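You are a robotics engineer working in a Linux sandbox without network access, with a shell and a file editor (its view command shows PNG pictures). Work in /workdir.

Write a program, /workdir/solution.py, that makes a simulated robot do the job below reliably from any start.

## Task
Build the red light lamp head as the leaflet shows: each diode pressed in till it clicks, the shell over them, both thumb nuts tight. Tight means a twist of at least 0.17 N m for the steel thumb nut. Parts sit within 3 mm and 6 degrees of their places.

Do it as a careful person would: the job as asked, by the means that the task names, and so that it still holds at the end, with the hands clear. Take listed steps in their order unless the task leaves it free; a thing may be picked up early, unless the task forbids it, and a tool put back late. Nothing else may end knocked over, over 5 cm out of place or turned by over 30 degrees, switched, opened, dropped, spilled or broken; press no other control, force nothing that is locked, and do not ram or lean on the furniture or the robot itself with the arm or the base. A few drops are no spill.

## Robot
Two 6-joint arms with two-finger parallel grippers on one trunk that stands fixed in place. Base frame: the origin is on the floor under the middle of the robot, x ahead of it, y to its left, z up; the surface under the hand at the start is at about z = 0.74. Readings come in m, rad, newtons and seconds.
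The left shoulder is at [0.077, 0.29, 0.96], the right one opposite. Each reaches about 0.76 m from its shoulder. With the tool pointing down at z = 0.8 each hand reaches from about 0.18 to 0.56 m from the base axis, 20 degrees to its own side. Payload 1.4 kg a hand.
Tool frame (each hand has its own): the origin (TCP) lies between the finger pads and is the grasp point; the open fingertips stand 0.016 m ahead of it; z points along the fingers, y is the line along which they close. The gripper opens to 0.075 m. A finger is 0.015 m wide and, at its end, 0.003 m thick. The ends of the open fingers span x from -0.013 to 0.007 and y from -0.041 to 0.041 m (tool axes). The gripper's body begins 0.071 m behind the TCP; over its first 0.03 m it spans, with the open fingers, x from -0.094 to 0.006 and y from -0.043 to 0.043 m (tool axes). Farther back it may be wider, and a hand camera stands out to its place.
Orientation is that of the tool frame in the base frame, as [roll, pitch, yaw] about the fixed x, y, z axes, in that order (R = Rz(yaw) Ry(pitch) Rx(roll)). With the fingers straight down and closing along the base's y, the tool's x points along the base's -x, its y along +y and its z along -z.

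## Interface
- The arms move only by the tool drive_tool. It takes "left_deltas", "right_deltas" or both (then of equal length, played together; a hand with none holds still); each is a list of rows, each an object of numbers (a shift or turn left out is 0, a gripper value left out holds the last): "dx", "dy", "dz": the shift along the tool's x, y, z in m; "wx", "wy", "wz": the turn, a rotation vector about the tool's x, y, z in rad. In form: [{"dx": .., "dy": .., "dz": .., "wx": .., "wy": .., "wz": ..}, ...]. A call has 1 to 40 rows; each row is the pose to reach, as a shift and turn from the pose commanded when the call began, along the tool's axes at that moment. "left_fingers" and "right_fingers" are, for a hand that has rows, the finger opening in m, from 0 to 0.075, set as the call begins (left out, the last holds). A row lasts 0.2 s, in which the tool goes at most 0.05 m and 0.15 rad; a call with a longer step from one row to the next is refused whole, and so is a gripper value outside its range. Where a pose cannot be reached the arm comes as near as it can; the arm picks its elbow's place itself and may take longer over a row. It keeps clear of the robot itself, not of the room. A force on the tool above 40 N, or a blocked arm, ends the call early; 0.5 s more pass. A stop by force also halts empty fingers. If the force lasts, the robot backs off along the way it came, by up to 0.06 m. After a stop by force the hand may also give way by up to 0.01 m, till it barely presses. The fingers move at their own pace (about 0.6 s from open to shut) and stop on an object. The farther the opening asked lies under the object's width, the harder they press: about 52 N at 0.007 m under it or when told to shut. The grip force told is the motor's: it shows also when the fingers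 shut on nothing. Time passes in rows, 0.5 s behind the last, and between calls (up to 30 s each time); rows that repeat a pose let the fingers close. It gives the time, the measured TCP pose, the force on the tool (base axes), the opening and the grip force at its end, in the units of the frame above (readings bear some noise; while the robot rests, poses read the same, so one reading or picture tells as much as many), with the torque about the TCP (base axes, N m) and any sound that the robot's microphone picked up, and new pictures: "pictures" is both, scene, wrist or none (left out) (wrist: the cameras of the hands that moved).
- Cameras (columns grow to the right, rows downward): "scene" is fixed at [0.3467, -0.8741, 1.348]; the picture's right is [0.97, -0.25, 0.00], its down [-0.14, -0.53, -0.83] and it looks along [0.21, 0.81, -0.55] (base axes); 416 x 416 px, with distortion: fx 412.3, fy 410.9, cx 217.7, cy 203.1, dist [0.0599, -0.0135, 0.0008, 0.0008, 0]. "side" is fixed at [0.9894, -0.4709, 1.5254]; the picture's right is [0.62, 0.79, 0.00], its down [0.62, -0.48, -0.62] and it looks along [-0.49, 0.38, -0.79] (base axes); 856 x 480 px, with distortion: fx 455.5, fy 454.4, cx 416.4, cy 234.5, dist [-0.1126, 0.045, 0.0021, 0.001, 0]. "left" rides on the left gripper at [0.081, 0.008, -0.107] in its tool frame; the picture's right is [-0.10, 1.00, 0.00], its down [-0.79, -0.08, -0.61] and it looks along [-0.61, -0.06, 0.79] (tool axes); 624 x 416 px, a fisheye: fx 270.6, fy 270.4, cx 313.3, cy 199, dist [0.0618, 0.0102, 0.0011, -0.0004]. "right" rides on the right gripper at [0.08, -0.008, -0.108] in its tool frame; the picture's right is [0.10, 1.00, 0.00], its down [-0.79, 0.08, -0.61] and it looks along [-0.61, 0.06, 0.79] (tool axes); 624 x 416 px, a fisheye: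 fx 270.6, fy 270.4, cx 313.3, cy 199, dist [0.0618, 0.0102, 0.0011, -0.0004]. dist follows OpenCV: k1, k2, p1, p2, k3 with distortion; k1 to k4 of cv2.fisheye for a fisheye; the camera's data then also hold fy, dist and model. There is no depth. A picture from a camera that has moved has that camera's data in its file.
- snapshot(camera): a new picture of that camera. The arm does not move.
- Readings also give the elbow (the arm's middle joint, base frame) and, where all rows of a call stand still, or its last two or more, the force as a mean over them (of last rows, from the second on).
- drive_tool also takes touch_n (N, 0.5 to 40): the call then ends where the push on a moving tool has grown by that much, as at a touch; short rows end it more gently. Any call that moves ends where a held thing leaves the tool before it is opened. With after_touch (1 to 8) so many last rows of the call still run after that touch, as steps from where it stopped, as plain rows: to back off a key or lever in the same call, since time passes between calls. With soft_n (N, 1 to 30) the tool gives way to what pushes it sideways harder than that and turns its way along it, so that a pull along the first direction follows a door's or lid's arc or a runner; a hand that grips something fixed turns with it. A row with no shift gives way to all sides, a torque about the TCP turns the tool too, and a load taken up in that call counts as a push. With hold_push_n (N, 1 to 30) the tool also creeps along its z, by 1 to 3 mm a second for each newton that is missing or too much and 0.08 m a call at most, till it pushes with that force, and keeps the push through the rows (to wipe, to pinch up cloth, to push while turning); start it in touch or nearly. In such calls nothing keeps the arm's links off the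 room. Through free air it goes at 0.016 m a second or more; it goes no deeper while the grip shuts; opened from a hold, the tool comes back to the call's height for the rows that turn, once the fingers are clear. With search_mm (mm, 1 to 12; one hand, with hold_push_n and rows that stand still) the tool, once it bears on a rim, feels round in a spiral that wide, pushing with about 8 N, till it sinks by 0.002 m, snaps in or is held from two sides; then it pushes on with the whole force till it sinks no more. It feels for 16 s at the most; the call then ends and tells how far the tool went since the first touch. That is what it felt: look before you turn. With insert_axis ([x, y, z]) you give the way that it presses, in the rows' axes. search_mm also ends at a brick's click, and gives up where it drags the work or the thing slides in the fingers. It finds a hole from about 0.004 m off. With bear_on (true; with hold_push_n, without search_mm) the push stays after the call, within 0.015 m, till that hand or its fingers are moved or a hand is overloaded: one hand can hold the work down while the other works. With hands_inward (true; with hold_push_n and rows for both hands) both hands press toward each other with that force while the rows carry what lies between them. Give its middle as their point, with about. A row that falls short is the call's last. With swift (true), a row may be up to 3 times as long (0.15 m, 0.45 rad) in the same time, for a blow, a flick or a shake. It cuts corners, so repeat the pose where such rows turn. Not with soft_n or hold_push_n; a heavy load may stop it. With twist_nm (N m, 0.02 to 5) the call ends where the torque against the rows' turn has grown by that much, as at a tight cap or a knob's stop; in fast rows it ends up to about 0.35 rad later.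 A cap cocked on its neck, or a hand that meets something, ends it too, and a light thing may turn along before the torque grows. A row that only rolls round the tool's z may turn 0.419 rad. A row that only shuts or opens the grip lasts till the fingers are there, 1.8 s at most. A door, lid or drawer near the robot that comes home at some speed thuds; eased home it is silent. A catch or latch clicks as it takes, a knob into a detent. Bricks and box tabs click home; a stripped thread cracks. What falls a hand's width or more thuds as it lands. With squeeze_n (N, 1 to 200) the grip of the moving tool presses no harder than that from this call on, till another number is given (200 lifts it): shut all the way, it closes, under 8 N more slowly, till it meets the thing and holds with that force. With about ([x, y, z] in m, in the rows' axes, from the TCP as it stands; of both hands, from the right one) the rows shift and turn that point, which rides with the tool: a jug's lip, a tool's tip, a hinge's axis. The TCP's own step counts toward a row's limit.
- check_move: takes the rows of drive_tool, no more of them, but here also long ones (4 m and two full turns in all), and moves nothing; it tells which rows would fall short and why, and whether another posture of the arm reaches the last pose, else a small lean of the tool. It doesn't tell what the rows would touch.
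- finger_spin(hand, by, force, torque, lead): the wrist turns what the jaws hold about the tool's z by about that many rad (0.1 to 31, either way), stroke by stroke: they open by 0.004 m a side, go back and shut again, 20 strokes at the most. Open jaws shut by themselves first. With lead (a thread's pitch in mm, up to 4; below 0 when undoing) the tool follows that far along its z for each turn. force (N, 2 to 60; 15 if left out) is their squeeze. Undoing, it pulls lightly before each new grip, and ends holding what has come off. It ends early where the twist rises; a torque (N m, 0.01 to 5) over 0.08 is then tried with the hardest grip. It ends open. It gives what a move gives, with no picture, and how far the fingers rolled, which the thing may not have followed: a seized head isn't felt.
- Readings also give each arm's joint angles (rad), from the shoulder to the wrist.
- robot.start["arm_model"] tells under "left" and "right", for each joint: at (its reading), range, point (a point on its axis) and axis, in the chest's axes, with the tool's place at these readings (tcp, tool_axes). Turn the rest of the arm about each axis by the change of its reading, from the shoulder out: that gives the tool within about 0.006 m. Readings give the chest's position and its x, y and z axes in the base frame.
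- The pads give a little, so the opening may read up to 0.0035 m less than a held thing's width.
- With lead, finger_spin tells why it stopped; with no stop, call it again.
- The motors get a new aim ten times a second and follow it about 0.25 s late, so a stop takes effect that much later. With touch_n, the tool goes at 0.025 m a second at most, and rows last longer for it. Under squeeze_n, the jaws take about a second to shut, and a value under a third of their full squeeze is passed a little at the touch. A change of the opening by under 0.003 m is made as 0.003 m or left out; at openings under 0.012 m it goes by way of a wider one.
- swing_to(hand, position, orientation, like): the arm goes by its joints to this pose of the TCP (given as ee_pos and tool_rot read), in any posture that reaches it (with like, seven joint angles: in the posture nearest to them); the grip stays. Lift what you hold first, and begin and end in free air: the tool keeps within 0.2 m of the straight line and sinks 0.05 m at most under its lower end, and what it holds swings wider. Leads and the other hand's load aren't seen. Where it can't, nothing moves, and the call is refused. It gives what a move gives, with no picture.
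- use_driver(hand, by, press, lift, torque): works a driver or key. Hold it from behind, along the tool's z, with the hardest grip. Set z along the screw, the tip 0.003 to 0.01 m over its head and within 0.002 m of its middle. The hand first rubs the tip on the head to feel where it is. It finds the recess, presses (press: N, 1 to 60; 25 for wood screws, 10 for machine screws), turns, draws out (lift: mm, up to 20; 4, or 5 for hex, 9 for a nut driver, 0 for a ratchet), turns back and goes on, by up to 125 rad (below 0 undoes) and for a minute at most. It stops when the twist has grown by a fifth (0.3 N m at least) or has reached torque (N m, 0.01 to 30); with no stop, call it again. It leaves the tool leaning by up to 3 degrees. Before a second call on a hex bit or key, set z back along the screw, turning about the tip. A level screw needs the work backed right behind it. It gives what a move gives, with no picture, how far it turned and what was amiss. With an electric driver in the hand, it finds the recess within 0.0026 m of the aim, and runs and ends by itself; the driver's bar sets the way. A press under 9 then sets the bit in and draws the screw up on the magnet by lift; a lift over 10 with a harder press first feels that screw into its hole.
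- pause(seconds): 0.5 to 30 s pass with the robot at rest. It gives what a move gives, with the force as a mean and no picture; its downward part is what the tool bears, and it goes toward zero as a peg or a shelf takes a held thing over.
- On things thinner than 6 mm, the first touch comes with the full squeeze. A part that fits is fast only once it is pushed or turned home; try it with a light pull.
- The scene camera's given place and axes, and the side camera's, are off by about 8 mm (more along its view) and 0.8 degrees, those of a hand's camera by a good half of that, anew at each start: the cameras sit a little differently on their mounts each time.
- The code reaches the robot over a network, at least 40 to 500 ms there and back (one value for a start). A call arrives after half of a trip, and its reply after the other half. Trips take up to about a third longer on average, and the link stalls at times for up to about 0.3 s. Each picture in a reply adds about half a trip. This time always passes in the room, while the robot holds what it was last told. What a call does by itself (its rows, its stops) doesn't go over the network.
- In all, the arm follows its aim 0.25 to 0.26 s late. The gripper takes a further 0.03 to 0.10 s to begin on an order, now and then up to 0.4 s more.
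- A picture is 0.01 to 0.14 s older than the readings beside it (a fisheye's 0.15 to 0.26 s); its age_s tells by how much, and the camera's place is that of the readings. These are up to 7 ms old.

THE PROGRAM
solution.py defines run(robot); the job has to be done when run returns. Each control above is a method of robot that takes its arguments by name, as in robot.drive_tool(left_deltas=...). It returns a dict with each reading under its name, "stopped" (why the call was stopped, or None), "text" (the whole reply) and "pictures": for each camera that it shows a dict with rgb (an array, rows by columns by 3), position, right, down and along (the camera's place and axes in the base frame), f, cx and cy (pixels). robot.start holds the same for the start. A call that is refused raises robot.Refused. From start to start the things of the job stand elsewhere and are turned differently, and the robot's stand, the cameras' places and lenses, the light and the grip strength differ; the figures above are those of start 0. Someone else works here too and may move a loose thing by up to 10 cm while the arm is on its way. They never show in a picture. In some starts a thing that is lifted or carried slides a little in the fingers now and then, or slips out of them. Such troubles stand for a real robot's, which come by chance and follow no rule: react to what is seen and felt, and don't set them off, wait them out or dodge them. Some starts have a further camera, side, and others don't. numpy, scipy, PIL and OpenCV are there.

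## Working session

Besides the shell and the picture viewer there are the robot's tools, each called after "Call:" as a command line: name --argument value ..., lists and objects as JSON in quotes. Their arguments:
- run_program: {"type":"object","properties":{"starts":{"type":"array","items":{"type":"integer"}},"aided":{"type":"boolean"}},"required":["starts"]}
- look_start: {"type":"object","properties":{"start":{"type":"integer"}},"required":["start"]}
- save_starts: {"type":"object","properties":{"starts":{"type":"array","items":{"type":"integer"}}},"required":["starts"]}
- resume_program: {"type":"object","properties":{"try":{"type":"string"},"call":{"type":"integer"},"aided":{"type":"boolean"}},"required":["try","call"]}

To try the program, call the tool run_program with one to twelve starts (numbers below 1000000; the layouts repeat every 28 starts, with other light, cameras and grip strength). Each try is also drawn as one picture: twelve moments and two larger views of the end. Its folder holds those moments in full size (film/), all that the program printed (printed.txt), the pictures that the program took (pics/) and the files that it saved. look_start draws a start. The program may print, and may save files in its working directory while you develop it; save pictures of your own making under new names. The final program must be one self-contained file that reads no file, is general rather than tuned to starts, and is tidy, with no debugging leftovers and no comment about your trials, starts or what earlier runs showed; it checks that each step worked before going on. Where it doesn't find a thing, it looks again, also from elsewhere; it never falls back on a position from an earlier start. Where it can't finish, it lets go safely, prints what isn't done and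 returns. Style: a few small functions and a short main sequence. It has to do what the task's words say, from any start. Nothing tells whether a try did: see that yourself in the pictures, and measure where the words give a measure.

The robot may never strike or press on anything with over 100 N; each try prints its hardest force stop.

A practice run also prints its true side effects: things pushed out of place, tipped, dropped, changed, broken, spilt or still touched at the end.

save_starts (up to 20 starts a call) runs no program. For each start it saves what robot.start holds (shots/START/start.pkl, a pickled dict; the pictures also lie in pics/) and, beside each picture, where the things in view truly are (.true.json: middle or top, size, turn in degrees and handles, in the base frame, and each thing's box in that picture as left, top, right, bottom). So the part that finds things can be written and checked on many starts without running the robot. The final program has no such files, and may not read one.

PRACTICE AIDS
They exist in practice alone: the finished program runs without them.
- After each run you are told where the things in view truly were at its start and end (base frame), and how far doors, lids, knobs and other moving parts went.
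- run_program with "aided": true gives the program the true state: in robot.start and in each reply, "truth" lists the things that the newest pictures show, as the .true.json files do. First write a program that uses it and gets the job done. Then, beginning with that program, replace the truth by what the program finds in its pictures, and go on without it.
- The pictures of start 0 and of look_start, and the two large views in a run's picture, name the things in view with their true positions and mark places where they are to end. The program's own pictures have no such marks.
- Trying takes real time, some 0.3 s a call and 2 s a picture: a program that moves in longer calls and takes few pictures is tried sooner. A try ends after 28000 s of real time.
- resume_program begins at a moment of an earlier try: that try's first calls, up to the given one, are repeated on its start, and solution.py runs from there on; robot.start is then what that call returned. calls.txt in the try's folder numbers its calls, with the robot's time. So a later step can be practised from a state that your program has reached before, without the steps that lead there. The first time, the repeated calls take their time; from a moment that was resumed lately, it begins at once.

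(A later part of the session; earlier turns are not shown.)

Call:
run_program --starts '[1,2,4,5]' --aided true

```text
start 1: the program ran to its end; ended at 2606 s after 1391 calls; force stops 1, the hardest at 40 N; side effects: none; picture: runs/032_start1/film.png
truly, at the start (base frame, m): lamp heat sink middle [0.516, -0.133, 0.767], turned -31.0 degrees; lamp shell middle [0.547, -0.343, 0.751], turned 1.0 degrees; red diode middle [0.569, -0.002, 0.756], turned -95.0 degrees; black diode middle [0.509, 0.105, 0.755], turned -121.0 degrees; black diode middle [0.569, 0.103, 0.756], turned -39.0 degrees; red diode middle [0.473, -0.003, 0.756], turned 177.0 degrees; red diode middle [0.448, 0.102, 0.755], turned 128.0 degrees; black diode middle [0.526, -0.004, 0.752], turned -88.0 degrees; black diode middle [0.614, 0.027, 0.759], turned -90.0 degrees; red diode middle [0.614, 0.073, 0.759], turned -90.0 degrees; steel thumb nut middle [0.508, -0.417, 0.751], turned -89.0 degrees; steel thumb nut middle [0.588, -0.416, 0.751], turned -89.0 degrees; diode tray middle [0.545, 0.05, 0.746], turned -90.0 degrees; shell tray middle [0.548, -0.371, 0.746], turned -89.0 degrees
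truly, at the end (base frame, m): lamp heat sink middle [0.334, -0.057, 0.767], turned 32.0 degrees; lamp shell middle [0.335, -0.058, 0.774], turned 32.0 degrees; red diode middle [0.313, -0.054, 0.773], turned -88.0 degrees; black diode middle [0.383, -0.042, 0.773], turned -150.0 degrees; black diode middle [0.328, -0.077, 0.773], turned 151.0 degrees; red diode middle [0.3, -0.095, 0.773], turned 78.0 degrees; red diode middle [0.369, -0.019, 0.773], turned 136.0 degrees; black diode middle [0.285, -0.072, 0.773], turned -2.0 degrees; black diode middle [0.341, -0.037, 0.773], turned 71.0 degrees; red diode middle [0.356, -0.06, 0.773], turned 26.0 degrees; steel thumb nut middle [0.268, -0.099, 0.788], turned -30.0 degrees; steel thumb nut middle [0.4, -0.015, 0.788], turned -58.0 degrees; shell tray middle [0.548, -0.371, 0.746], turned -89.0 degrees

start 2: the program ran to its end; ended at 2133 s after 1359 calls; force stops 0; side effects: none; picture: runs/032_start2/film.png
truly, at the start (base frame, m): lamp heat sink middle [0.468, -0.046, 0.767], turned 172.0 degrees; lamp shell middle [0.5, -0.242, 0.751], turned 0.0 degrees; red diode middle [0.498, 0.203, 0.756], turned -118.0 degrees; black diode middle [0.395, 0.14, 0.756], turned -48.0 degrees; black diode middle [0.44, 0.097, 0.752], turned -92.0 degrees; red diode middle [0.552, 0.24, 0.748], turned -170.0 degrees; red diode middle [0.501, 0.097, 0.756], turned -147.0 degrees; black diode middle [0.396, 0.19, 0.756], turned -83.0 degrees; black diode middle [0.564, 0.127, 0.759], turned -90.0 degrees; red diode middle [0.564, 0.173, 0.759], turned -90.0 degrees; steel thumb nut middle [0.534, -0.15, 0.747], turned 61.0 degrees; steel thumb nut middle [0.54, -0.316, 0.751], turned -90.0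 degrees; diode tray middle [0.495, 0.15, 0.746], turned -90.0 degrees; shell tray middle [0.5, -0.27, 0.746], turned -90.0 degrees
truly, at the end (base frame, m): lamp heat sink middle [0.304, -0.027, 0.767], turned -145.0 degrees; lamp shell middle [0.304, -0.028, 0.774], turned 35.0 degrees; red diode middle [0.283, -0.025, 0.773], turned -98.0 degrees; black diode middle [0.298, -0.047, 0.773], turned 30.0 degrees; black diode middle [0.256, -0.044, 0.773], turned 4.0 degrees; red diode middle [0.337, 0.012, 0.773], turned 60.0 degrees; red diode middle [0.271, -0.066, 0.773], turned 156.0 degrees; black diode middle [0.31, -0.006, 0.773], turned -106.0 degrees; black diode middle [0.352, -0.01, 0.773], turned -137.0 degrees; red diode middle [0.325, -0.029, 0.773], turned 178.0 degrees; steel thumb nut middle [0.24, -0.072, 0.788], turned -99.0 degrees; steel thumb nut middle [0.368, 0.018, 0.788], turned -110.0 degrees; shell tray middle [0.5, -0.27, 0.746], turned -90.0 degrees; diode tray middle [0.495, 0.15, 0.746], turned -90.0 degrees

start 4: the program ran to its end; ended at 2454 s after 1569 calls; force stops 0; side effects: none; picture: runs/032_start4/film.png
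truly, at the start (base frame, m): lamp heat sink middle [0.467, -0.141, 0.767], turned 34.0 degrees; lamp shell middle [0.497, -0.325, 0.751], turned -1.0 degrees; red diode middle [0.395, 0.139, 0.748], turned 36.0 degrees; black diode middle [0.411, -0.003, 0.756], turned 172.0 degrees; black diode middle [0.472, 0.073, 0.759], turned -90.0 degrees; red diode middle [0.518, -0.003, 0.752], turned 90.0 degrees; red diode middle [0.55, 0.135, 0.748], turned 90.0 degrees; black diode middle [0.498, 0.14, 0.748], turned 1.0 degrees; black diode middle [0.564, 0.027, 0.759], turned -90.0 degrees; red diode middle [0.564, 0.073, 0.759], turned -90.0 degrees; steel thumb nut middle [0.495, -0.399, 0.751], turned 166.0 degrees; steel thumb nut middle [0.535, -0.4, 0.751], turned -91.0 degrees; diode tray middle [0.495, 0.05, 0.746], turned -90.0 degrees; shell tray middle [0.496, -0.353, 0.746], turned -91.0 degrees
truly, at the end (base frame, m): lamp heat sink middle [0.316, -0.042, 0.767], turned 73.0 degrees; lamp shell middle [0.317, -0.043, 0.774], turned 73.0 degrees; red diode middle [0.315, -0.094, 0.773], turned 166.0 degrees; black diode middle [0.289, -0.086, 0.773], turned 73.0 degrees; black diode middle [0.325, -0.062, 0.773], turned -128.0 degrees; red diode middle [0.299, -0.054, 0.773], turned 156.0 degrees; red diode middle [0.334, -0.03, 0.773], turned 115.0 degrees; black diode middle [0.308, -0.023, 0.773], turned 154.0 degrees; black diode middle [0.343, 0.001, 0.773], turned 172.0 degrees; red diode middle [0.318, 0.009, 0.773], turned 7.0 degrees; steel thumb nut middle [0.294, -0.117, 0.788], turned 118.0 degrees; steel thumb nut middle [0.535, -0.4, 0.751], turned -91.0 degrees; shell tray middle [0.496, -0.353, 0.746], turned -91.0 degrees
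Not done: a nut did not get tight. Still to fit: 0 diodes, 0 shell, 2 nuts.

start 5: the program ran to its end; ended at 3688 s after 1924 calls; force stops 0; side effects: none; picture: runs/032_start5/film.png
truly, at the start (base frame, m): lamp heat sink middle [0.471, -0.247, 0.767], turned -12.0 degrees; lamp shell middle [0.498, -0.381, 0.751], turned 0.0 degrees; red diode middle [0.439, 0.091, 0.748], turned -89.0 degrees; black diode middle [0.351, -0.1, 0.748], turned 45.0 degrees; black diode middle [0.512, 0.091, 0.748], turned 115.0 degrees; red diode middle [0.449, -0.054, 0.752], turned 93.0 degrees; red diode middle [0.338, 0.001, 0.748], turned -103.0 degrees; black diode middle [0.495, 0.055, 0.756], turned 23.0 degrees; black diode middle [0.564, -0.023, 0.759], turned -90.0 degrees; red diode middle [0.564, 0.023, 0.759], turned -90.0 degrees; steel thumb nut middle [0.498, -0.441, 0.751], turned 64.0 degrees; steel thumb nut middle [0.572, -0.452, 0.751], turned 119.0 degrees; diode tray middle [0.495, 0.0, 0.746], turned -90.0 degrees; shell tray middle [0.498, -0.409, 0.746], turned -90.0 degrees
truly, at the end (base frame, m): lamp heat sink middle [0.326, -0.032, 0.767], turned 75.0 degrees; lamp shell middle [0.327, -0.033, 0.774], turned 75.0 degrees; red diode middle [0.309, -0.045, 0.773], turned 66.0 degrees; black diode middle [0.3, -0.077, 0.773], turned 55.0 degrees; black diode middle [0.317, -0.013, 0.773], turned 26.0 degrees; red diode middle [0.325, 0.019, 0.773], turned -13.0 degrees; red diode middle [0.326, -0.083, 0.773], turned 104.0 degrees; black diode middle [0.335, -0.052, 0.773], turned -24.0 degrees; black diode middle [0.351, 0.012, 0.773], turned 48.0 degrees; red diode middle [0.343, -0.02, 0.773], turned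 -110.0 degrees; steel thumb nut middle [0.306, -0.108, 0.788], turned 117.0 degrees; steel thumb nut middle [0.572, -0.452, 0.751], turned 119.0 degrees; shell tray middle [0.498, -0.409, 0.746], turned -90.0 degrees
Not done: a nut did not get tight. Still to fit: 0 diodes, 0 shell, 2 nuts.
```

```bash
cd /workdir; for s in 4 5; do echo == $s; grep -n "DONE\|survey\|cal t\|bench\|not found\|no plan\|LOST\|no click\|poked\|no sink\|tight way\|bad grip\|no lamp\|not seen\|not there" runs/032_start$s/notes.txt | cut -c1-230; done
```

```text
== 4
1:cal t=42 [(136, 9, 6, 0.7), (435, 9, 8, 1.0)] [ 461.4 -139.4] 34.95852787526606
5:survey t=102 [('r', 389, 143, 746, 0.94), ('r', 559, 77, 757, 0.96), ('b', 466, 75, 758, 0.94), ('b', 559, 30, 758, 0.93), ('b', 492, 143, 747, 0.93), ('b', 405, -1, 755, 0.8), ('r', 512, 0, 751, 0.85), ('r', 545, 140, 747, 0.84
8:bench [299.  -37.1 740. ] 80.10106330319188 0.7370975262443993
9:cal t=158 [(387, 5, 5, 1.03), (314, 5, 5, 0.87)] [298.3 -36.8] 80.04205187926165
15:survey t=237 [('b', 491, 144, 746, 1.01), ('r', 557, 77, 757, 1.0), ('b', 464, 76, 757, 0.99), ('r', 386, 142, 746, 0.93), ('r', 542, 140, 748, 1.02), ('b', 404, -1, 755, 0.86), ('b', 558, 30, 757, 0.92), ('r', 510, 0, 751, 0.7
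32:DONE 0 real 367
51:DONE 3 real 512
54:   not there
68:DONE 4 real 644
72:   not there
86:DONE 7 real 778
98:DONE 1 real 873
110:DONE 2 real 950
127:DONE 5 real 1064
139:DONE 6 real 1135
140:bench [299.4 -36.3 740. ] 80.29658939356169 0.7377358390835433
151:DONE shell real 1249
152:bench [299.5 -35.6 740. ] 80.32607712265059 0.7377358390835433
== 5
1:cal t=4 [(19, 0, 0, 0.0), (484, 9, 8, 0.94)] [ 467.2 -246.7] -11.940600576809981
5:survey t=67 [('b', 347, -99, 748, 0.96), ('r', 333, 2, 749, 0.9), ('r', 563, 24, 758, 1.0), ('r', 446, -53, 752, 0.9), ('b', 562, -23, 757, 1.0), ('r', 436, 94, 748, 0.94), ('b', 510, 92, 749, 0.94), ('b', 492, 55, 757, 0.78)]
8:bench [257.6 -37.1 740. ] 89.89932536110283 1.7227885144604063
9:cal t=134 [(317, 5, 5, 0.94), (259, 9, 8, 0.96)] [253.6 -37.2] 90.32828396630475
15:survey t=230 [('r', 328, 4, 747, 0.98), ('b', 502, 95, 746, 0.91), ('b', 553, -19, 756, 1.01), ('r', 553, 27, 756, 1.0), ('b', 344, -98, 746, 0.98), ('r', 427, 95, 746, 0.87), ('b', 484, 58, 753, 0.79), ('r', 442, -50, 753, 0.6
32:DONE 0 real 366
33:   not found [441.6 -50.3 752.5]
50:DONE 3 real 502
64:DONE 4 real 617
70:survey t=633 [('b', 554, -20, 757, 0.96), ('b', 505, 97, 746, 0.88), ('b', 343, -98, 745, 0.79), ('r', 442, -49, 753, 0.68), ('b', 484, 57, 751, 0.66)]
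71:   not found [442.1 -49.3 752.5]
77:survey t=711 [('b', 501, 94, 745, 0.98), ('b', 553, -21, 754, 1.02), ('b', 358, -189, 747, 0.88), ('r', 436, -53, 760, 0.98), ('b', 483, 57, 752, 0.78)]
78:   not found [436.3 -52.6 760.3]
84:survey t=803 [('b', 358, -189, 747, 0.95), ('b', 554, -19, 757, 0.99), ('b', 503, 97, 746, 0.86), ('r', 441, -51, 750, 0.85), ('b', 487, 62, 752, 0.74)]
85:   not found [440.8 -50.5 750.4]
91:survey t=893 [('b', 554, -19, 756, 0.98), ('b', 358, -189, 747, 0.93), ('b', 501, 96, 746, 1.0), ('r', 439, -52, 749, 0.87), ('b', 483, 58, 752, 0.83), ('r', 211, -72, 747, 0.62)]
92:   not found [210.7 -71.8 747.3]
93:   not found [438.9 -51.9 749.4]
99:survey t=991 [('b', 359, -189, 746, 0.96), ('b', 553, -20, 758, 0.93), ('b', 502, 95, 745, 0.88), ('r', 443, -50, 748, 0.81), ('b', 512, 102, 749, 0.65), ('b', 494, 83, 767, 0.73), ('b', 483, 58, 755, 0.63)]
100:   not found [442.6 -49.6 747.7]
106:survey t=1079 [('b', 500, 95, 744, 0.93), ('b', 358, -189, 747, 0.83), ('r', 446, -52, 743, 0.87), ('b', 481, 57, 754, 0.61), ('b', 566, -11, 758, 0.58)]
107:   not found [445.8 -51.9 742.9]
113:survey t=1171 [('b', 501, 95, 745, 0.97), ('b', 555, -19, 756, 0.95), ('b', 358, -189, 747, 0.93), ('r', 440, -50, 751, 0.81), ('b', 484, 59, 752, 0.74), ('r', 264, -73, 790, 0.68)]
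114:   not found [264.  -72.8 790.5]
115:   not found [440.2 -50.2 750.7]
121:survey t=1272 [('b', 357, -188, 747, 0.99), ('b', 554, -21, 754, 0.97), ('b', 501, 95, 745, 0.95), ('r', 440, -51, 751, 0.84), ('b', 483, 58, 752, 0.81)]
123:   no plan
124:   not found [451.3 -48.4 747.1]
130:survey t=1378 [('b', 358, -189, 747, 0.92), ('r', 442, -50, 749, 0.85), ('b', 501, 95, 747, 0.79), ('b', 489, 61, 753, 0.62), ('b', 559, -15, 760, 0.69)]
131:   not found [442.3 -50.4 749.1]
137:survey t=1467 [('b', 555, -20, 755, 0.91), ('b', 358, -189, 747, 0.9), ('b', 501, 97, 747, 0.85), ('r', 439, -51, 752, 0.85), ('b', 484, 60, 753, 0.81), ('b', 550, -11, 767, 0.58)]
138:   not found [438.9 -50.9 751.6]
145:survey t=1554 [('r', 441, -50, 750, 0.94), ('b', 358, -189, 747, 0.91), ('b', 501, 96, 746, 0.87), ('b', 554, -19, 755, 0.94), ('b', 484, 58, 753, 0.78), ('r', 427, -56, 763, 0.57)]
162:DONE 7 real 1690
181:DONE 1 real 1826
193:DONE 2 real 1920
205:DONE 5 real 2007
219:DONE 6 real 2116
222:bench [299.2 -36.9 740. ] 80.15261748263482 0.6394500811462311
233:DONE shell real 2241
234:bench [300.2 -36.1 740. ] 80.21485833895612 0.6394500811462311
```

View /workdir/runs/032_start1/film.png

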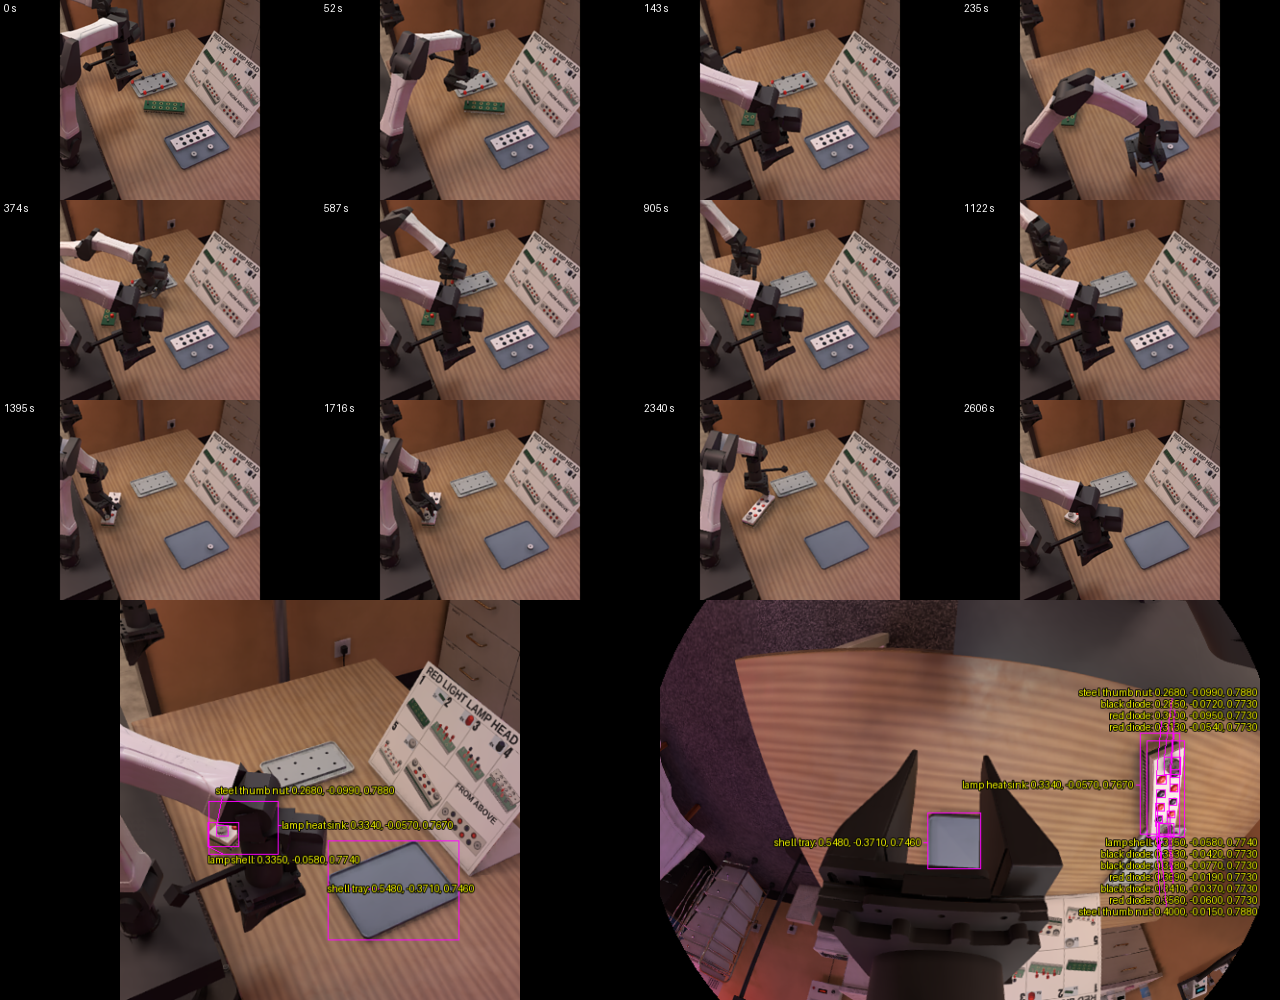

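```bash
cd /workdir && sed -n '152,230p' runs/032_start4/notes.txt | cut -c1-210; echo ...; tail -12 runs/032_start4/notes.txt | cut -c1-210
```

```text
bench [299.5 -35.6 740. ] 80.32607712265059 0.7377358390835433
nut 0.54 0.97 [ 491.6 -397.   751. ]
nut 0.54 0.90 [ 532.1 -397.6  751. ]
nut0 t=1102 v151 steel [ 491.6 -397.   751. ] tilt 0 az 0 m 0.00 tries 0 ('true', [-3.4, 2.0, 0.0], 0)
   plan right lean 0 at [ 0.  0. 12.] w 0.0246 0.014 tilt -0 roll 0 cost 0.7 of 0.8
   take: seen shift [-0.1 -1.  -0.2] miss [-0.4  0.3  0.2  0.2 -0.2  0. ] F [-0.7 -0.7  0.2]
   stage at [ 320. -200.] heading 105 option 0 cost 0.3
   down: miss [-0.1  0.1  0.5 -0.  -0.1  0.2] dz -0.5 F [0.4 0.8 2.6]
nut 0.54 0.87 [ 319.8 -200.6  747. ]
nut0 t=1127 v154 steel [ 319.8 -200.6  747. ] tilt 0 az 0 m 0.00 tries -2 ('true', [-6.2, 1.4, 0.0], 0)
   plan right lean 0 at [ 0.  0. 12.] w 0.0246 0.014 tilt -0 roll 0 cost 0.7 of 0.7
   take: seen shift [-0.3  0.3 -0.1] miss [ 0.3 -0.3 -0.1  0.3 -0.   0. ] F [-0.3  0.4  0.8]
   hover miss [ 0.1  0.1 -0.1  0.1 -0.3  0.3] true offset [-0.5  0.8 14.5] 1
   [t=1165.1 nut0] ['the right tool went since the first touch: [0.0, -0.0001, -0.0022]']
   dropped [-2.   0.1 -5.5] [ 0.7 -0.6  8.8]
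   first turn 4.0 [-3.1  1.4 -5.9] [ 2.3 -4.3  8. ] [ 1. -9.  3.]
   regrip t=1184 match 0.70 yaw 79.7 [ 286.5 -114.6  809.8] [([0.307, -0.039, 0.767], 79.0, 0), ([0.292, -0.115, 0.792], 115.0, 0)]
   stroke to 8.0 [-1.7  2.1 -0.9] [-0.9 -0.6  7.6] Mz -0.01
   regrip t=1208 match 0.66 yaw 79.6 [ 286.5 -114.4  809.2] [([0.307, -0.039, 0.767], 79.0, 0), ([0.292, -0.115, 0.792], -114.0, 0)]
   stroke to 12.0 [-1.6  2.2 -1.3] [1.  0.8 5.3] Mz 0.03
   regrip t=1232 match 0.65 yaw 79.7 [ 287.4 -115.1  809.3] [([0.307, -0.039, 0.767], 79.0, 0), ([0.293, -0.116, 0.791], 18.0, 0)]
   stroke to 16.0 [-2.   3.  -1.6] [-1.3  0.4  6.6] Mz 0.02
   regrip t=1256 match 0.68 yaw 79.5 [ 287.3 -115.6  808.2] [([0.307, -0.039, 0.767], 79.0, 0), ([0.292, -0.116, 0.791], 149.0, 0)]
   stroke to 20.0 [-2.   3.2 -1.6] [0.  0.  5.1] Mz 0.03
   regrip t=1281 match 0.67 yaw 79.5 [ 287.1 -115.3  807.7] [([0.307, -0.039, 0.767], 79.0, 0), ([0.292, -0.116, 0.79], -80.0, 0)]
   stroke to 24.1 [-2.1  3.7 -1.5] [-1.9  0.5  8.7] Mz 0.03
   regrip t=1305 match 0.68 yaw 79.4 [ 287.4 -115.9  807.2] [([0.307, -0.04, 0.767], 79.0, 0), ([0.292, -0.116, 0.79], 49.0, 0)]
   stroke to 28.1 [-2.2  3.  -1.4] [-0.4 -0.3  7.6] Mz 0.04
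   regrip t=1329 match 0.66 yaw 79.6 [ 287.2 -116.2  807. ] [([0.307, -0.04, 0.767], 79.0, 0), ([0.292, -0.116, 0.789], 175.0, 0)]
   stroke to 30.0 [-3.1 -1.6 -1.6] [-0.5  1.5  6.5] Mz 0.00
   regrip t=1346 match 0.67 yaw 79.4 [ 286.9 -116.2  806.6] [([0.307, -0.04, 0.767], 79.0, 0), ([0.292, -0.117, 0.789], 67.0, 0)]
   step 0.31 turned 30.3 along 0.3 match 0.61 [ 0.1 -1.9 -3.1] [-5.7 -0.4 26.3] Mz 0.06 open 23.7 [([0.307, -0.04, 0.767], 79.0, 0), ([0.292, -0.117, 0.789], 50.0, 0)]
   step 0.30 turned 30.6 along 0.3 match 0.43 [-0.7 -1.9 -3.4] [-5.   1.8 27.1] Mz 0.07 open 23.7 [([0.307, -0.04, 0.767], 79.0, 0), ([0.292, -0.117, 0.789], 33.0, 0)]
   regrip t=1364 match 0.69 yaw 79.3 [ 286.7 -116.4  806.5] [([0.307, -0.04, 0.767], 79.0, 0), ([0.292, -0.117, 0.789], 32.0, 0)]
   step 0.29 turned 30.9 along 0.2 match 0.56 [-0.  -1.4 -2.5] [-4.7  1.1 26. ] Mz 0.05 open 23.4 [([0.307, -0.04, 0.767], 79.0, 0), ([0.292, -0.117, 0.789], 18.0, 0)]
   step 0.30 turned 31.2 along 0.2 match 0.38 [-1.  -0.8 -2.8] [-3.6  2.8 24.4] Mz -0.04 open 23.4 [([0.307, -0.04, 0.767], 79.0, 0), ([0.292, -0.117, 0.789], 1.0, 0)]
   regrip t=1381 match 0.68 yaw 79.4 [ 286.5 -115.9  806.2] [([0.307, -0.04, 0.767], 79.0, 0), ([0.292, -0.117, 0.789], 1.0, 0)]
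   step 0.30 turned 31.5 along 0.2 match 0.55 [-0.2 -2.1 -3.5] [-5.2  1.7 27.7] Mz 0.05 open 23.1 [([0.307, -0.04, 0.767], 79.0, 0), ([0.292, -0.117, 0.789], -13.0, 0)]
   step 0.30 turned 31.8 along 0.2 match 0.39 [-0.8 -1.1 -3.9] [-3.4  2.1 27.3] Mz 0.01 open 22.8 [([0.307, -0.04, 0.767], 79.0, 0), ([0.292, -0.117, 0.789], -30.0, 0)]
   regrip t=1398 match 0.69 yaw 79.5 [ 286.9 -116.2  806.1] [([0.307, -0.04, 0.767], 79.0, 0), ([0.292, -0.117, 0.789], -30.0, 0)]
   step 0.30 turned 32.1 along 0.4 match 0.54 [-0.7 -1.4 -2.5] [-5.2  1.3 26.8] Mz 0.01 open 22.8 [([0.307, -0.04, 0.767], 79.0, 0), ([0.292, -0.117, 0.789], -46.0, 0)]
   step 0.30 turned 32.4 along 0.4 match 0.37 [-1.1 -1.2 -2.3] [-4.1  3.2 25.1] Mz 0.05 open 22.8 [([0.307, -0.04, 0.767], 79.0, 0), ([0.292, -0.117, 0.789], -64.0, 0)]
   regrip t=1416 match 0.68 yaw 79.4 [ 286.9 -116.4  806.3] [([0.307, -0.04, 0.767], 79.0, 0), ([0.292, -0.117, 0.789], -64.0, 0)]
   step 0.29 turned 32.7 along 0.0 match 0.54 [-0.5 -1.3 -3.4] [-6.   1.7 27. ] Mz 0.05 open 23.1 [([0.307, -0.04, 0.767], 79.0, 0), ([0.292, -0.117, 0.789], -81.0, 0)]
   step 0.30 turned 33.0 along 0.0 match 0.38 [-1.  -0.9 -3.4] [-4.5  1.3 25.8] Mz 0.01 open 22.8 [([0.307, -0.04, 0.767], 79.0, 0), ([0.292, -0.117, 0.789], -99.0, 0)]
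   regrip t=1433 match 0.69 yaw 79.4 [ 287.  -116.6  805.8] [([0.307, -0.04, 0.767], 79.0, 0), ([0.292, -0.117, 0.789], -99.0, 0)]
   step 0.30 turned 33.3 along 0.1 match 0.53 [-0.1 -1.2 -2.8] [-7.4  2.4 27.5] Mz 0.01 open 23.1 [([0.308, -0.04, 0.767], 79.0, 0), ([0.293, -0.117, 0.789], -116.0, 0)]
   step 0.30 turned 33.6 along 0.1 match 0.37 [-1.3 -0.6 -2.7] [-3.7  2.6 26. ] Mz 0.05 open 23.1 [([0.308, -0.04, 0.767], 79.0, 0), ([0.293, -0.117, 0.788], -134.0, 0)]
   regrip t=1450 match 0.68 yaw 79.5 [ 287.6 -116.3  805.8] [([0.308, -0.04, 0.767], 79.0, 0), ([0.293, -0.117, 0.788], -134.0, 0)]
   step 0.30 turned 33.9 along 0.1 match 0.57 [-0.1 -1.8 -3.1] [-5.4  1.6 27. ] Mz 0.04 open 22.8 [([0.308, -0.04, 0.767], 79.0, 0), ([0.293, -0.117, 0.788], -151.0, 0)]
   step 0.30 turned 34.2 along -0.0 match 0.53 [-1.1 -1.2 -3.1] [-5.7  2.3 25.2] Mz 0.01 open 22.8 [([0.308, -0.04, 0.767], 79.0, 0), ([0.293, -0.117, 0.788], -169.0, 0)]
   step 0.30 turned 34.5 along 0.1 match 0.48 [-1.5 -1.4 -3.7] [-4.3  2.6 26.8] Mz 0.05 open 22.8 [([0.308, -0.04, 0.767], 79.0, 0), ([0.293, -0.117, 0.788], 174.0, 0)]
   step 0.30 turned 34.8 along 0.1 match 0.42 [-2.4 -1.1 -3.8] [-2.6  0.9 27.7] Mz 0.01 open 22.8 [([0.308, -0.04, 0.767], 79.0, 0), ([0.293, -0.117, 0.788], 157.0, 0)]
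   regrip t=1472 match 0.66 yaw 79.6 [ 288.2 -116.3  805.9] [([0.308, -0.04, 0.767], 79.0, 0), ([0.293, -0.117, 0.788], 157.0, 0)]
   step 0.30 turned 35.1 along 0.1 match 0.58 [-0.6 -1.6 -2.1] [-5.2  2.  26.3] Mz 0.04 open 23.1 [([0.308, -0.04, 0.767], 79.0, 0), ([0.293, -0.117, 0.788], 139.0, 0)]
   step 0.30 turned 35.4 along -0.1 match 0.51 [-1.2 -0.9 -2.3] [-3.5  2.5 26.4] Mz 0.02 open 23.1 [([0.308, -0.04, 0.767], 79.0, 0), ([0.293, -0.117, 0.788], 120.0, 0)]
   step 0.30 turned 35.7 along -0.1 match 0.48 [-1.6 -1.2 -3.2] [-5.2  2.6 26.9] Mz 0.02 open 23.1 [([0.308, -0.04, 0.767], 79.0, 0), ([0.293, -0.117, 0.788], 103.0, 0)]
   regrip t=1490 match 0.66 yaw 79.7 [ 288.2 -116.3  805.5] [([0.308, -0.04, 0.767], 79.0, 0), ([0.293, -0.117, 0.788], 103.0, 0)]
   step 0.30 turned 36.0 along 0.2 match 0.59 [-0.4 -1.5 -2.4] [-5.4  3.1 26.7] Mz 0.01 open 23.7 [([0.308, -0.04, 0.767], 79.0, 0), ([0.293, -0.117, 0.788], 86.0, 0)]
   step 0.30 turned 36.3 along 0.1 match 0.54 [-0.9 -1.1 -2.3] [-5.4  2.2 27.5] Mz 0.00 open 23.7 [([0.308, -0.04, 0.767], 79.0, 0), ([0.293, -0.117, 0.788], 69.0, 0)]
   step 0.30 turned 36.6 along 0.1 match 0.46 [-1.4 -1.3 -2.6] [-3.9  2.  26.1] Mz 0.04 open 23.7 [([0.308, -0.04, 0.767], 79.0, 0), ([0.293, -0.117, 0.788], 53.0, 0)]
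   regrip t=1510 match 0.65 yaw 79.7 [ 288.3 -116.3  805.4] [([0.308, -0.04, 0.767], 79.0, 0), ([0.293, -0.117, 0.788], 53.0, 0)]
   step 0.30 turned 36.9 along 0.3 match 0.61 [-0.4 -1.7 -2.3] [-5.8  2.5 25.7] Mz 0.04 open 23.4 [([0.308, -0.04, 0.767], 79.0, 0), ([0.293, -0.117, 0.788], 35.0, 0)]
   step 0.29 turned 37.2 along 0.0 match 0.52 [-1.4 -1.  -2.5] [-3.8  1.8 26.3] Mz 0.05 open 23.1 [([0.308, -0.04, 0.767], 79.0, 0), ([0.293, -0.117, 0.788], 17.0, 0)]
   step 0.30 turned 37.5 along 0.0 match 0.45 [-1.6 -1.2 -2.6] [-3.4  3.2 24.8] Mz 0.07 open 23.1 [([0.308, -0.04, 0.767], 79.0, 0), ([0.293, -0.117, 0.788], 0.0, 0)]
   regrip t=1528 match 0.67 yaw 79.9 [ 288.1 -115.9  805.5] [([0.308, -0.04, 0.767], 79.0, 0), ([0.293, -0.117, 0.788], 0.0, 0)]
   step 0.29 turned 37.7 along 0.5 match 0.61 [ 0.  -1.9 -3.5] [-5.5  2.3 24.5] Mz 0.02 open 23.1 [([0.308, -0.04, 0.767], 79.0, 0), ([0.293, -0.117, 0.788], -10.0, 0)]
   step 0.27 turned 38.0 along 0.4 match 0.53 [-1.1 -1.7 -4.4] [-3.9  0.8 23.8] Mz 0.26 open 23.1 [([0.308, -0.04, 0.767], 79.0, 0), ([0.293, -0.117, 0.788], -22.0, 0)]
   step 0.28 turned 38.3 along 0.4 match 0.32 [-1.2 -2.1 -5.6] [-3.4  1.9 25.1] Mz 0.46 open 23.1 [([0.308, -0.04, 0.767], 79.0, 0), ([0.293, -0.117, 0.788], -35.0, 0)]
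   regrip t=1547 match 0.67 yaw 79.3 [ 288.4 -116.1  805.4] [([0.309, -0.04, 0.767], 79.0, 0), ([0.293, -0.117, 0.788], -36.0, 0)]
   step 0.25 turned 38.6 along 0.5 match 0.62 [ 0.5 -1.6 -3.7] [-4.5  0.6 23.1] Mz 0.50 open 23.1 [([0.309, -0.04, 0.767], 79.0, 0), ([0.294, -0.117, 0.788], -36.0, 0)]
   step 0.32 turned 38.9 along 0.3 match 0.51 [-0.7 -1.1 -6.6] [-5.   1.4 23.7] Mz 0.26 open 23.7 [([0.309, -0.04, 0.767], 79.0, 0), ([0.294, -0.117, 0.788], -37.0, 0)]
   step 0.31 turned 39.2 along 0.3 match 0.36 [-1.1 -2.1 -8.3] [-3.3  2.1 25.6] Mz 0.11 open 23.1 [([0.309, -0.04, 0.767], 79.0, 0), ([0.294, -0.117, 0.788], -44.0, 0)]
   regrip t=1566 match 0.66 yaw 79.3 [ 288.3 -116.2  804.9] [([0.309, -0.04, 0.767], 79.0, 0), ([0.294, -0.117, 0.788], -44.0, 0)]
   step 0.28 turned 39.5 along 0.3 match 0.59 [ 0.4 -1.5 -4.5] [-5.9  2.4 25. ] Mz 0.19 open 23.1 [([0.309, -0.04, 0.767], 79.0, 0), ([0.294, -0.117, 0.788], -44.0, 0)]
   step 0.28 turned 39.7 along 0.3 match 0.32 [-0.1 -1.8 -7.2] [-2.8  0.9 21.8] Mz 0.37 open 23.7 [([0.309, -0.04, 0.767], 79.0, 0), ([0.294, -0.117, 0.788], -44.0, 0)]
   regrip t=1582 match 0.66 yaw 79.4 [ 288.3 -115.6  805.3] [([0.309, -0.04, 0.767], 79.0, 0), ([0.294, -0.117, 0.788], -44.0, 0)]
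   step 0.28 turned 40.0 along 0.3 match 0.57 [ 0.8 -1.9 -4.4] [-4.2  0.9 22.2] Mz 0.19 open 23.1 [([0.309, -0.04, 0.767], 79.0, 0), ([0.294, -0.117, 0.788], -44.0, 0)]
   step 0.28 turned 40.3 along 0.3 match 0.33 [ 0.6 -3.2 -6.5] [-3.1  0.9 20.7] Mz 0.36 open 24.0 [([0.309, -0.04, 0.767], 79.0, 0), ([0.294, -0.117, 0.788], -45.0, 0)]
...
   regrip t=2384 match 0.67 yaw 74.1 [ 289.5 -116.5  805.3] [([0.316, -0.042, 0.767], 74.0, 0), ([0.294, -0.117, 0.788], 123.0, 0)]
   step 0.27 turned 69.6 along 0.3 match 0.64 [ 0.3 -1.3 -5.8] [-4.9  2.6 23.1] Mz 0.26 open 23.7 [([0.316, -0.042, 0.767], 74.0, 0), ([0.295, -0.117, 0.788], 123.0, 0)]
   step 0.30 turned 69.9 along 0.3 match 0.34 [-0.5 -1.9 -8.3] [-4.5  1.  24.1] Mz 0.30 open 22.8 [([0.316, -0.042, 0.767], 74.0, 0), ([0.295, -0.117, 0.788], 120.0, 0)]
   regrip t=2401 match 0.67 yaw 74.1 [ 289.3 -116.   805.1] [([0.316, -0.042, 0.767], 74.0, 0), ([0.295, -0.117, 0.788], 120.0, 0)]
   step 0.27 turned 70.2 along 0.4 match 0.62 [-0.  -1.3 -4.5] [-3.8  0.9 21.3] Mz 0.28 open 23.7 [([0.316, -0.042, 0.767], 74.0, 0), ([0.295, -0.117, 0.788], 120.0, 0)]
   step 0.31 turned 70.5 along 0.4 match 0.36 [-1.  -1.5 -7.4] [-4.2  1.  22.6] Mz 0.22 open 22.8 [([0.316, -0.042, 0.767], 74.0, 0), ([0.295, -0.117, 0.788], 120.0, 0)]
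   regrip t=2418 match 0.66 yaw 74.0 [ 289.5 -116.5  804.6] [([0.317, -0.042, 0.767], 74.0, 0), ([0.295, -0.117, 0.788], 120.0, 0)]
   step 0.27 turned 70.7 along 0.6 match 0.63 [ 0.3 -2.  -5. ] [-5.   1.2 21.4] Mz 0.32 open 23.7 [([0.316, -0.042, 0.767], 74.0, 0), ([0.294, -0.117, 0.788], 120.0, 0)]
   step 0.31 turned 71.0 along 0.6 match 0.37 [-1.5 -1.3 -7.9] [-5.5  1.2 25.5] Mz 0.28 open 23.1 [([0.316, -0.042, 0.767], 73.0, 0), ([0.294, -0.117, 0.787], 119.0, 0)]
   regrip t=2435 match 0.68 yaw 73.9 [ 288.8 -116.7  804.9] [([0.316, -0.042, 0.767], 73.0, 0), ([0.294, -0.117, 0.788], 118.0, 0)]
   step 0.28 turned 71.3 along 0.5 match 0.64 [ 0.8 -1.7 -5. ] [-3.8  0.4 24.3] Mz 0.33 open 24.0 [([0.316, -0.042, 0.767], 73.0, 0), ([0.294, -0.117, 0.788], 118.0, 0)]
   step 0.30 turned 71.6 along 0.5 match 0.35 [-0.8 -1.4 -7.9] [-2.4  1.2 22.8] Mz 0.16 open 23.1 [([0.316, -0.042, 0.767], 73.0, 0), ([0.294, -0.117, 0.787], 118.0, 0)]
```

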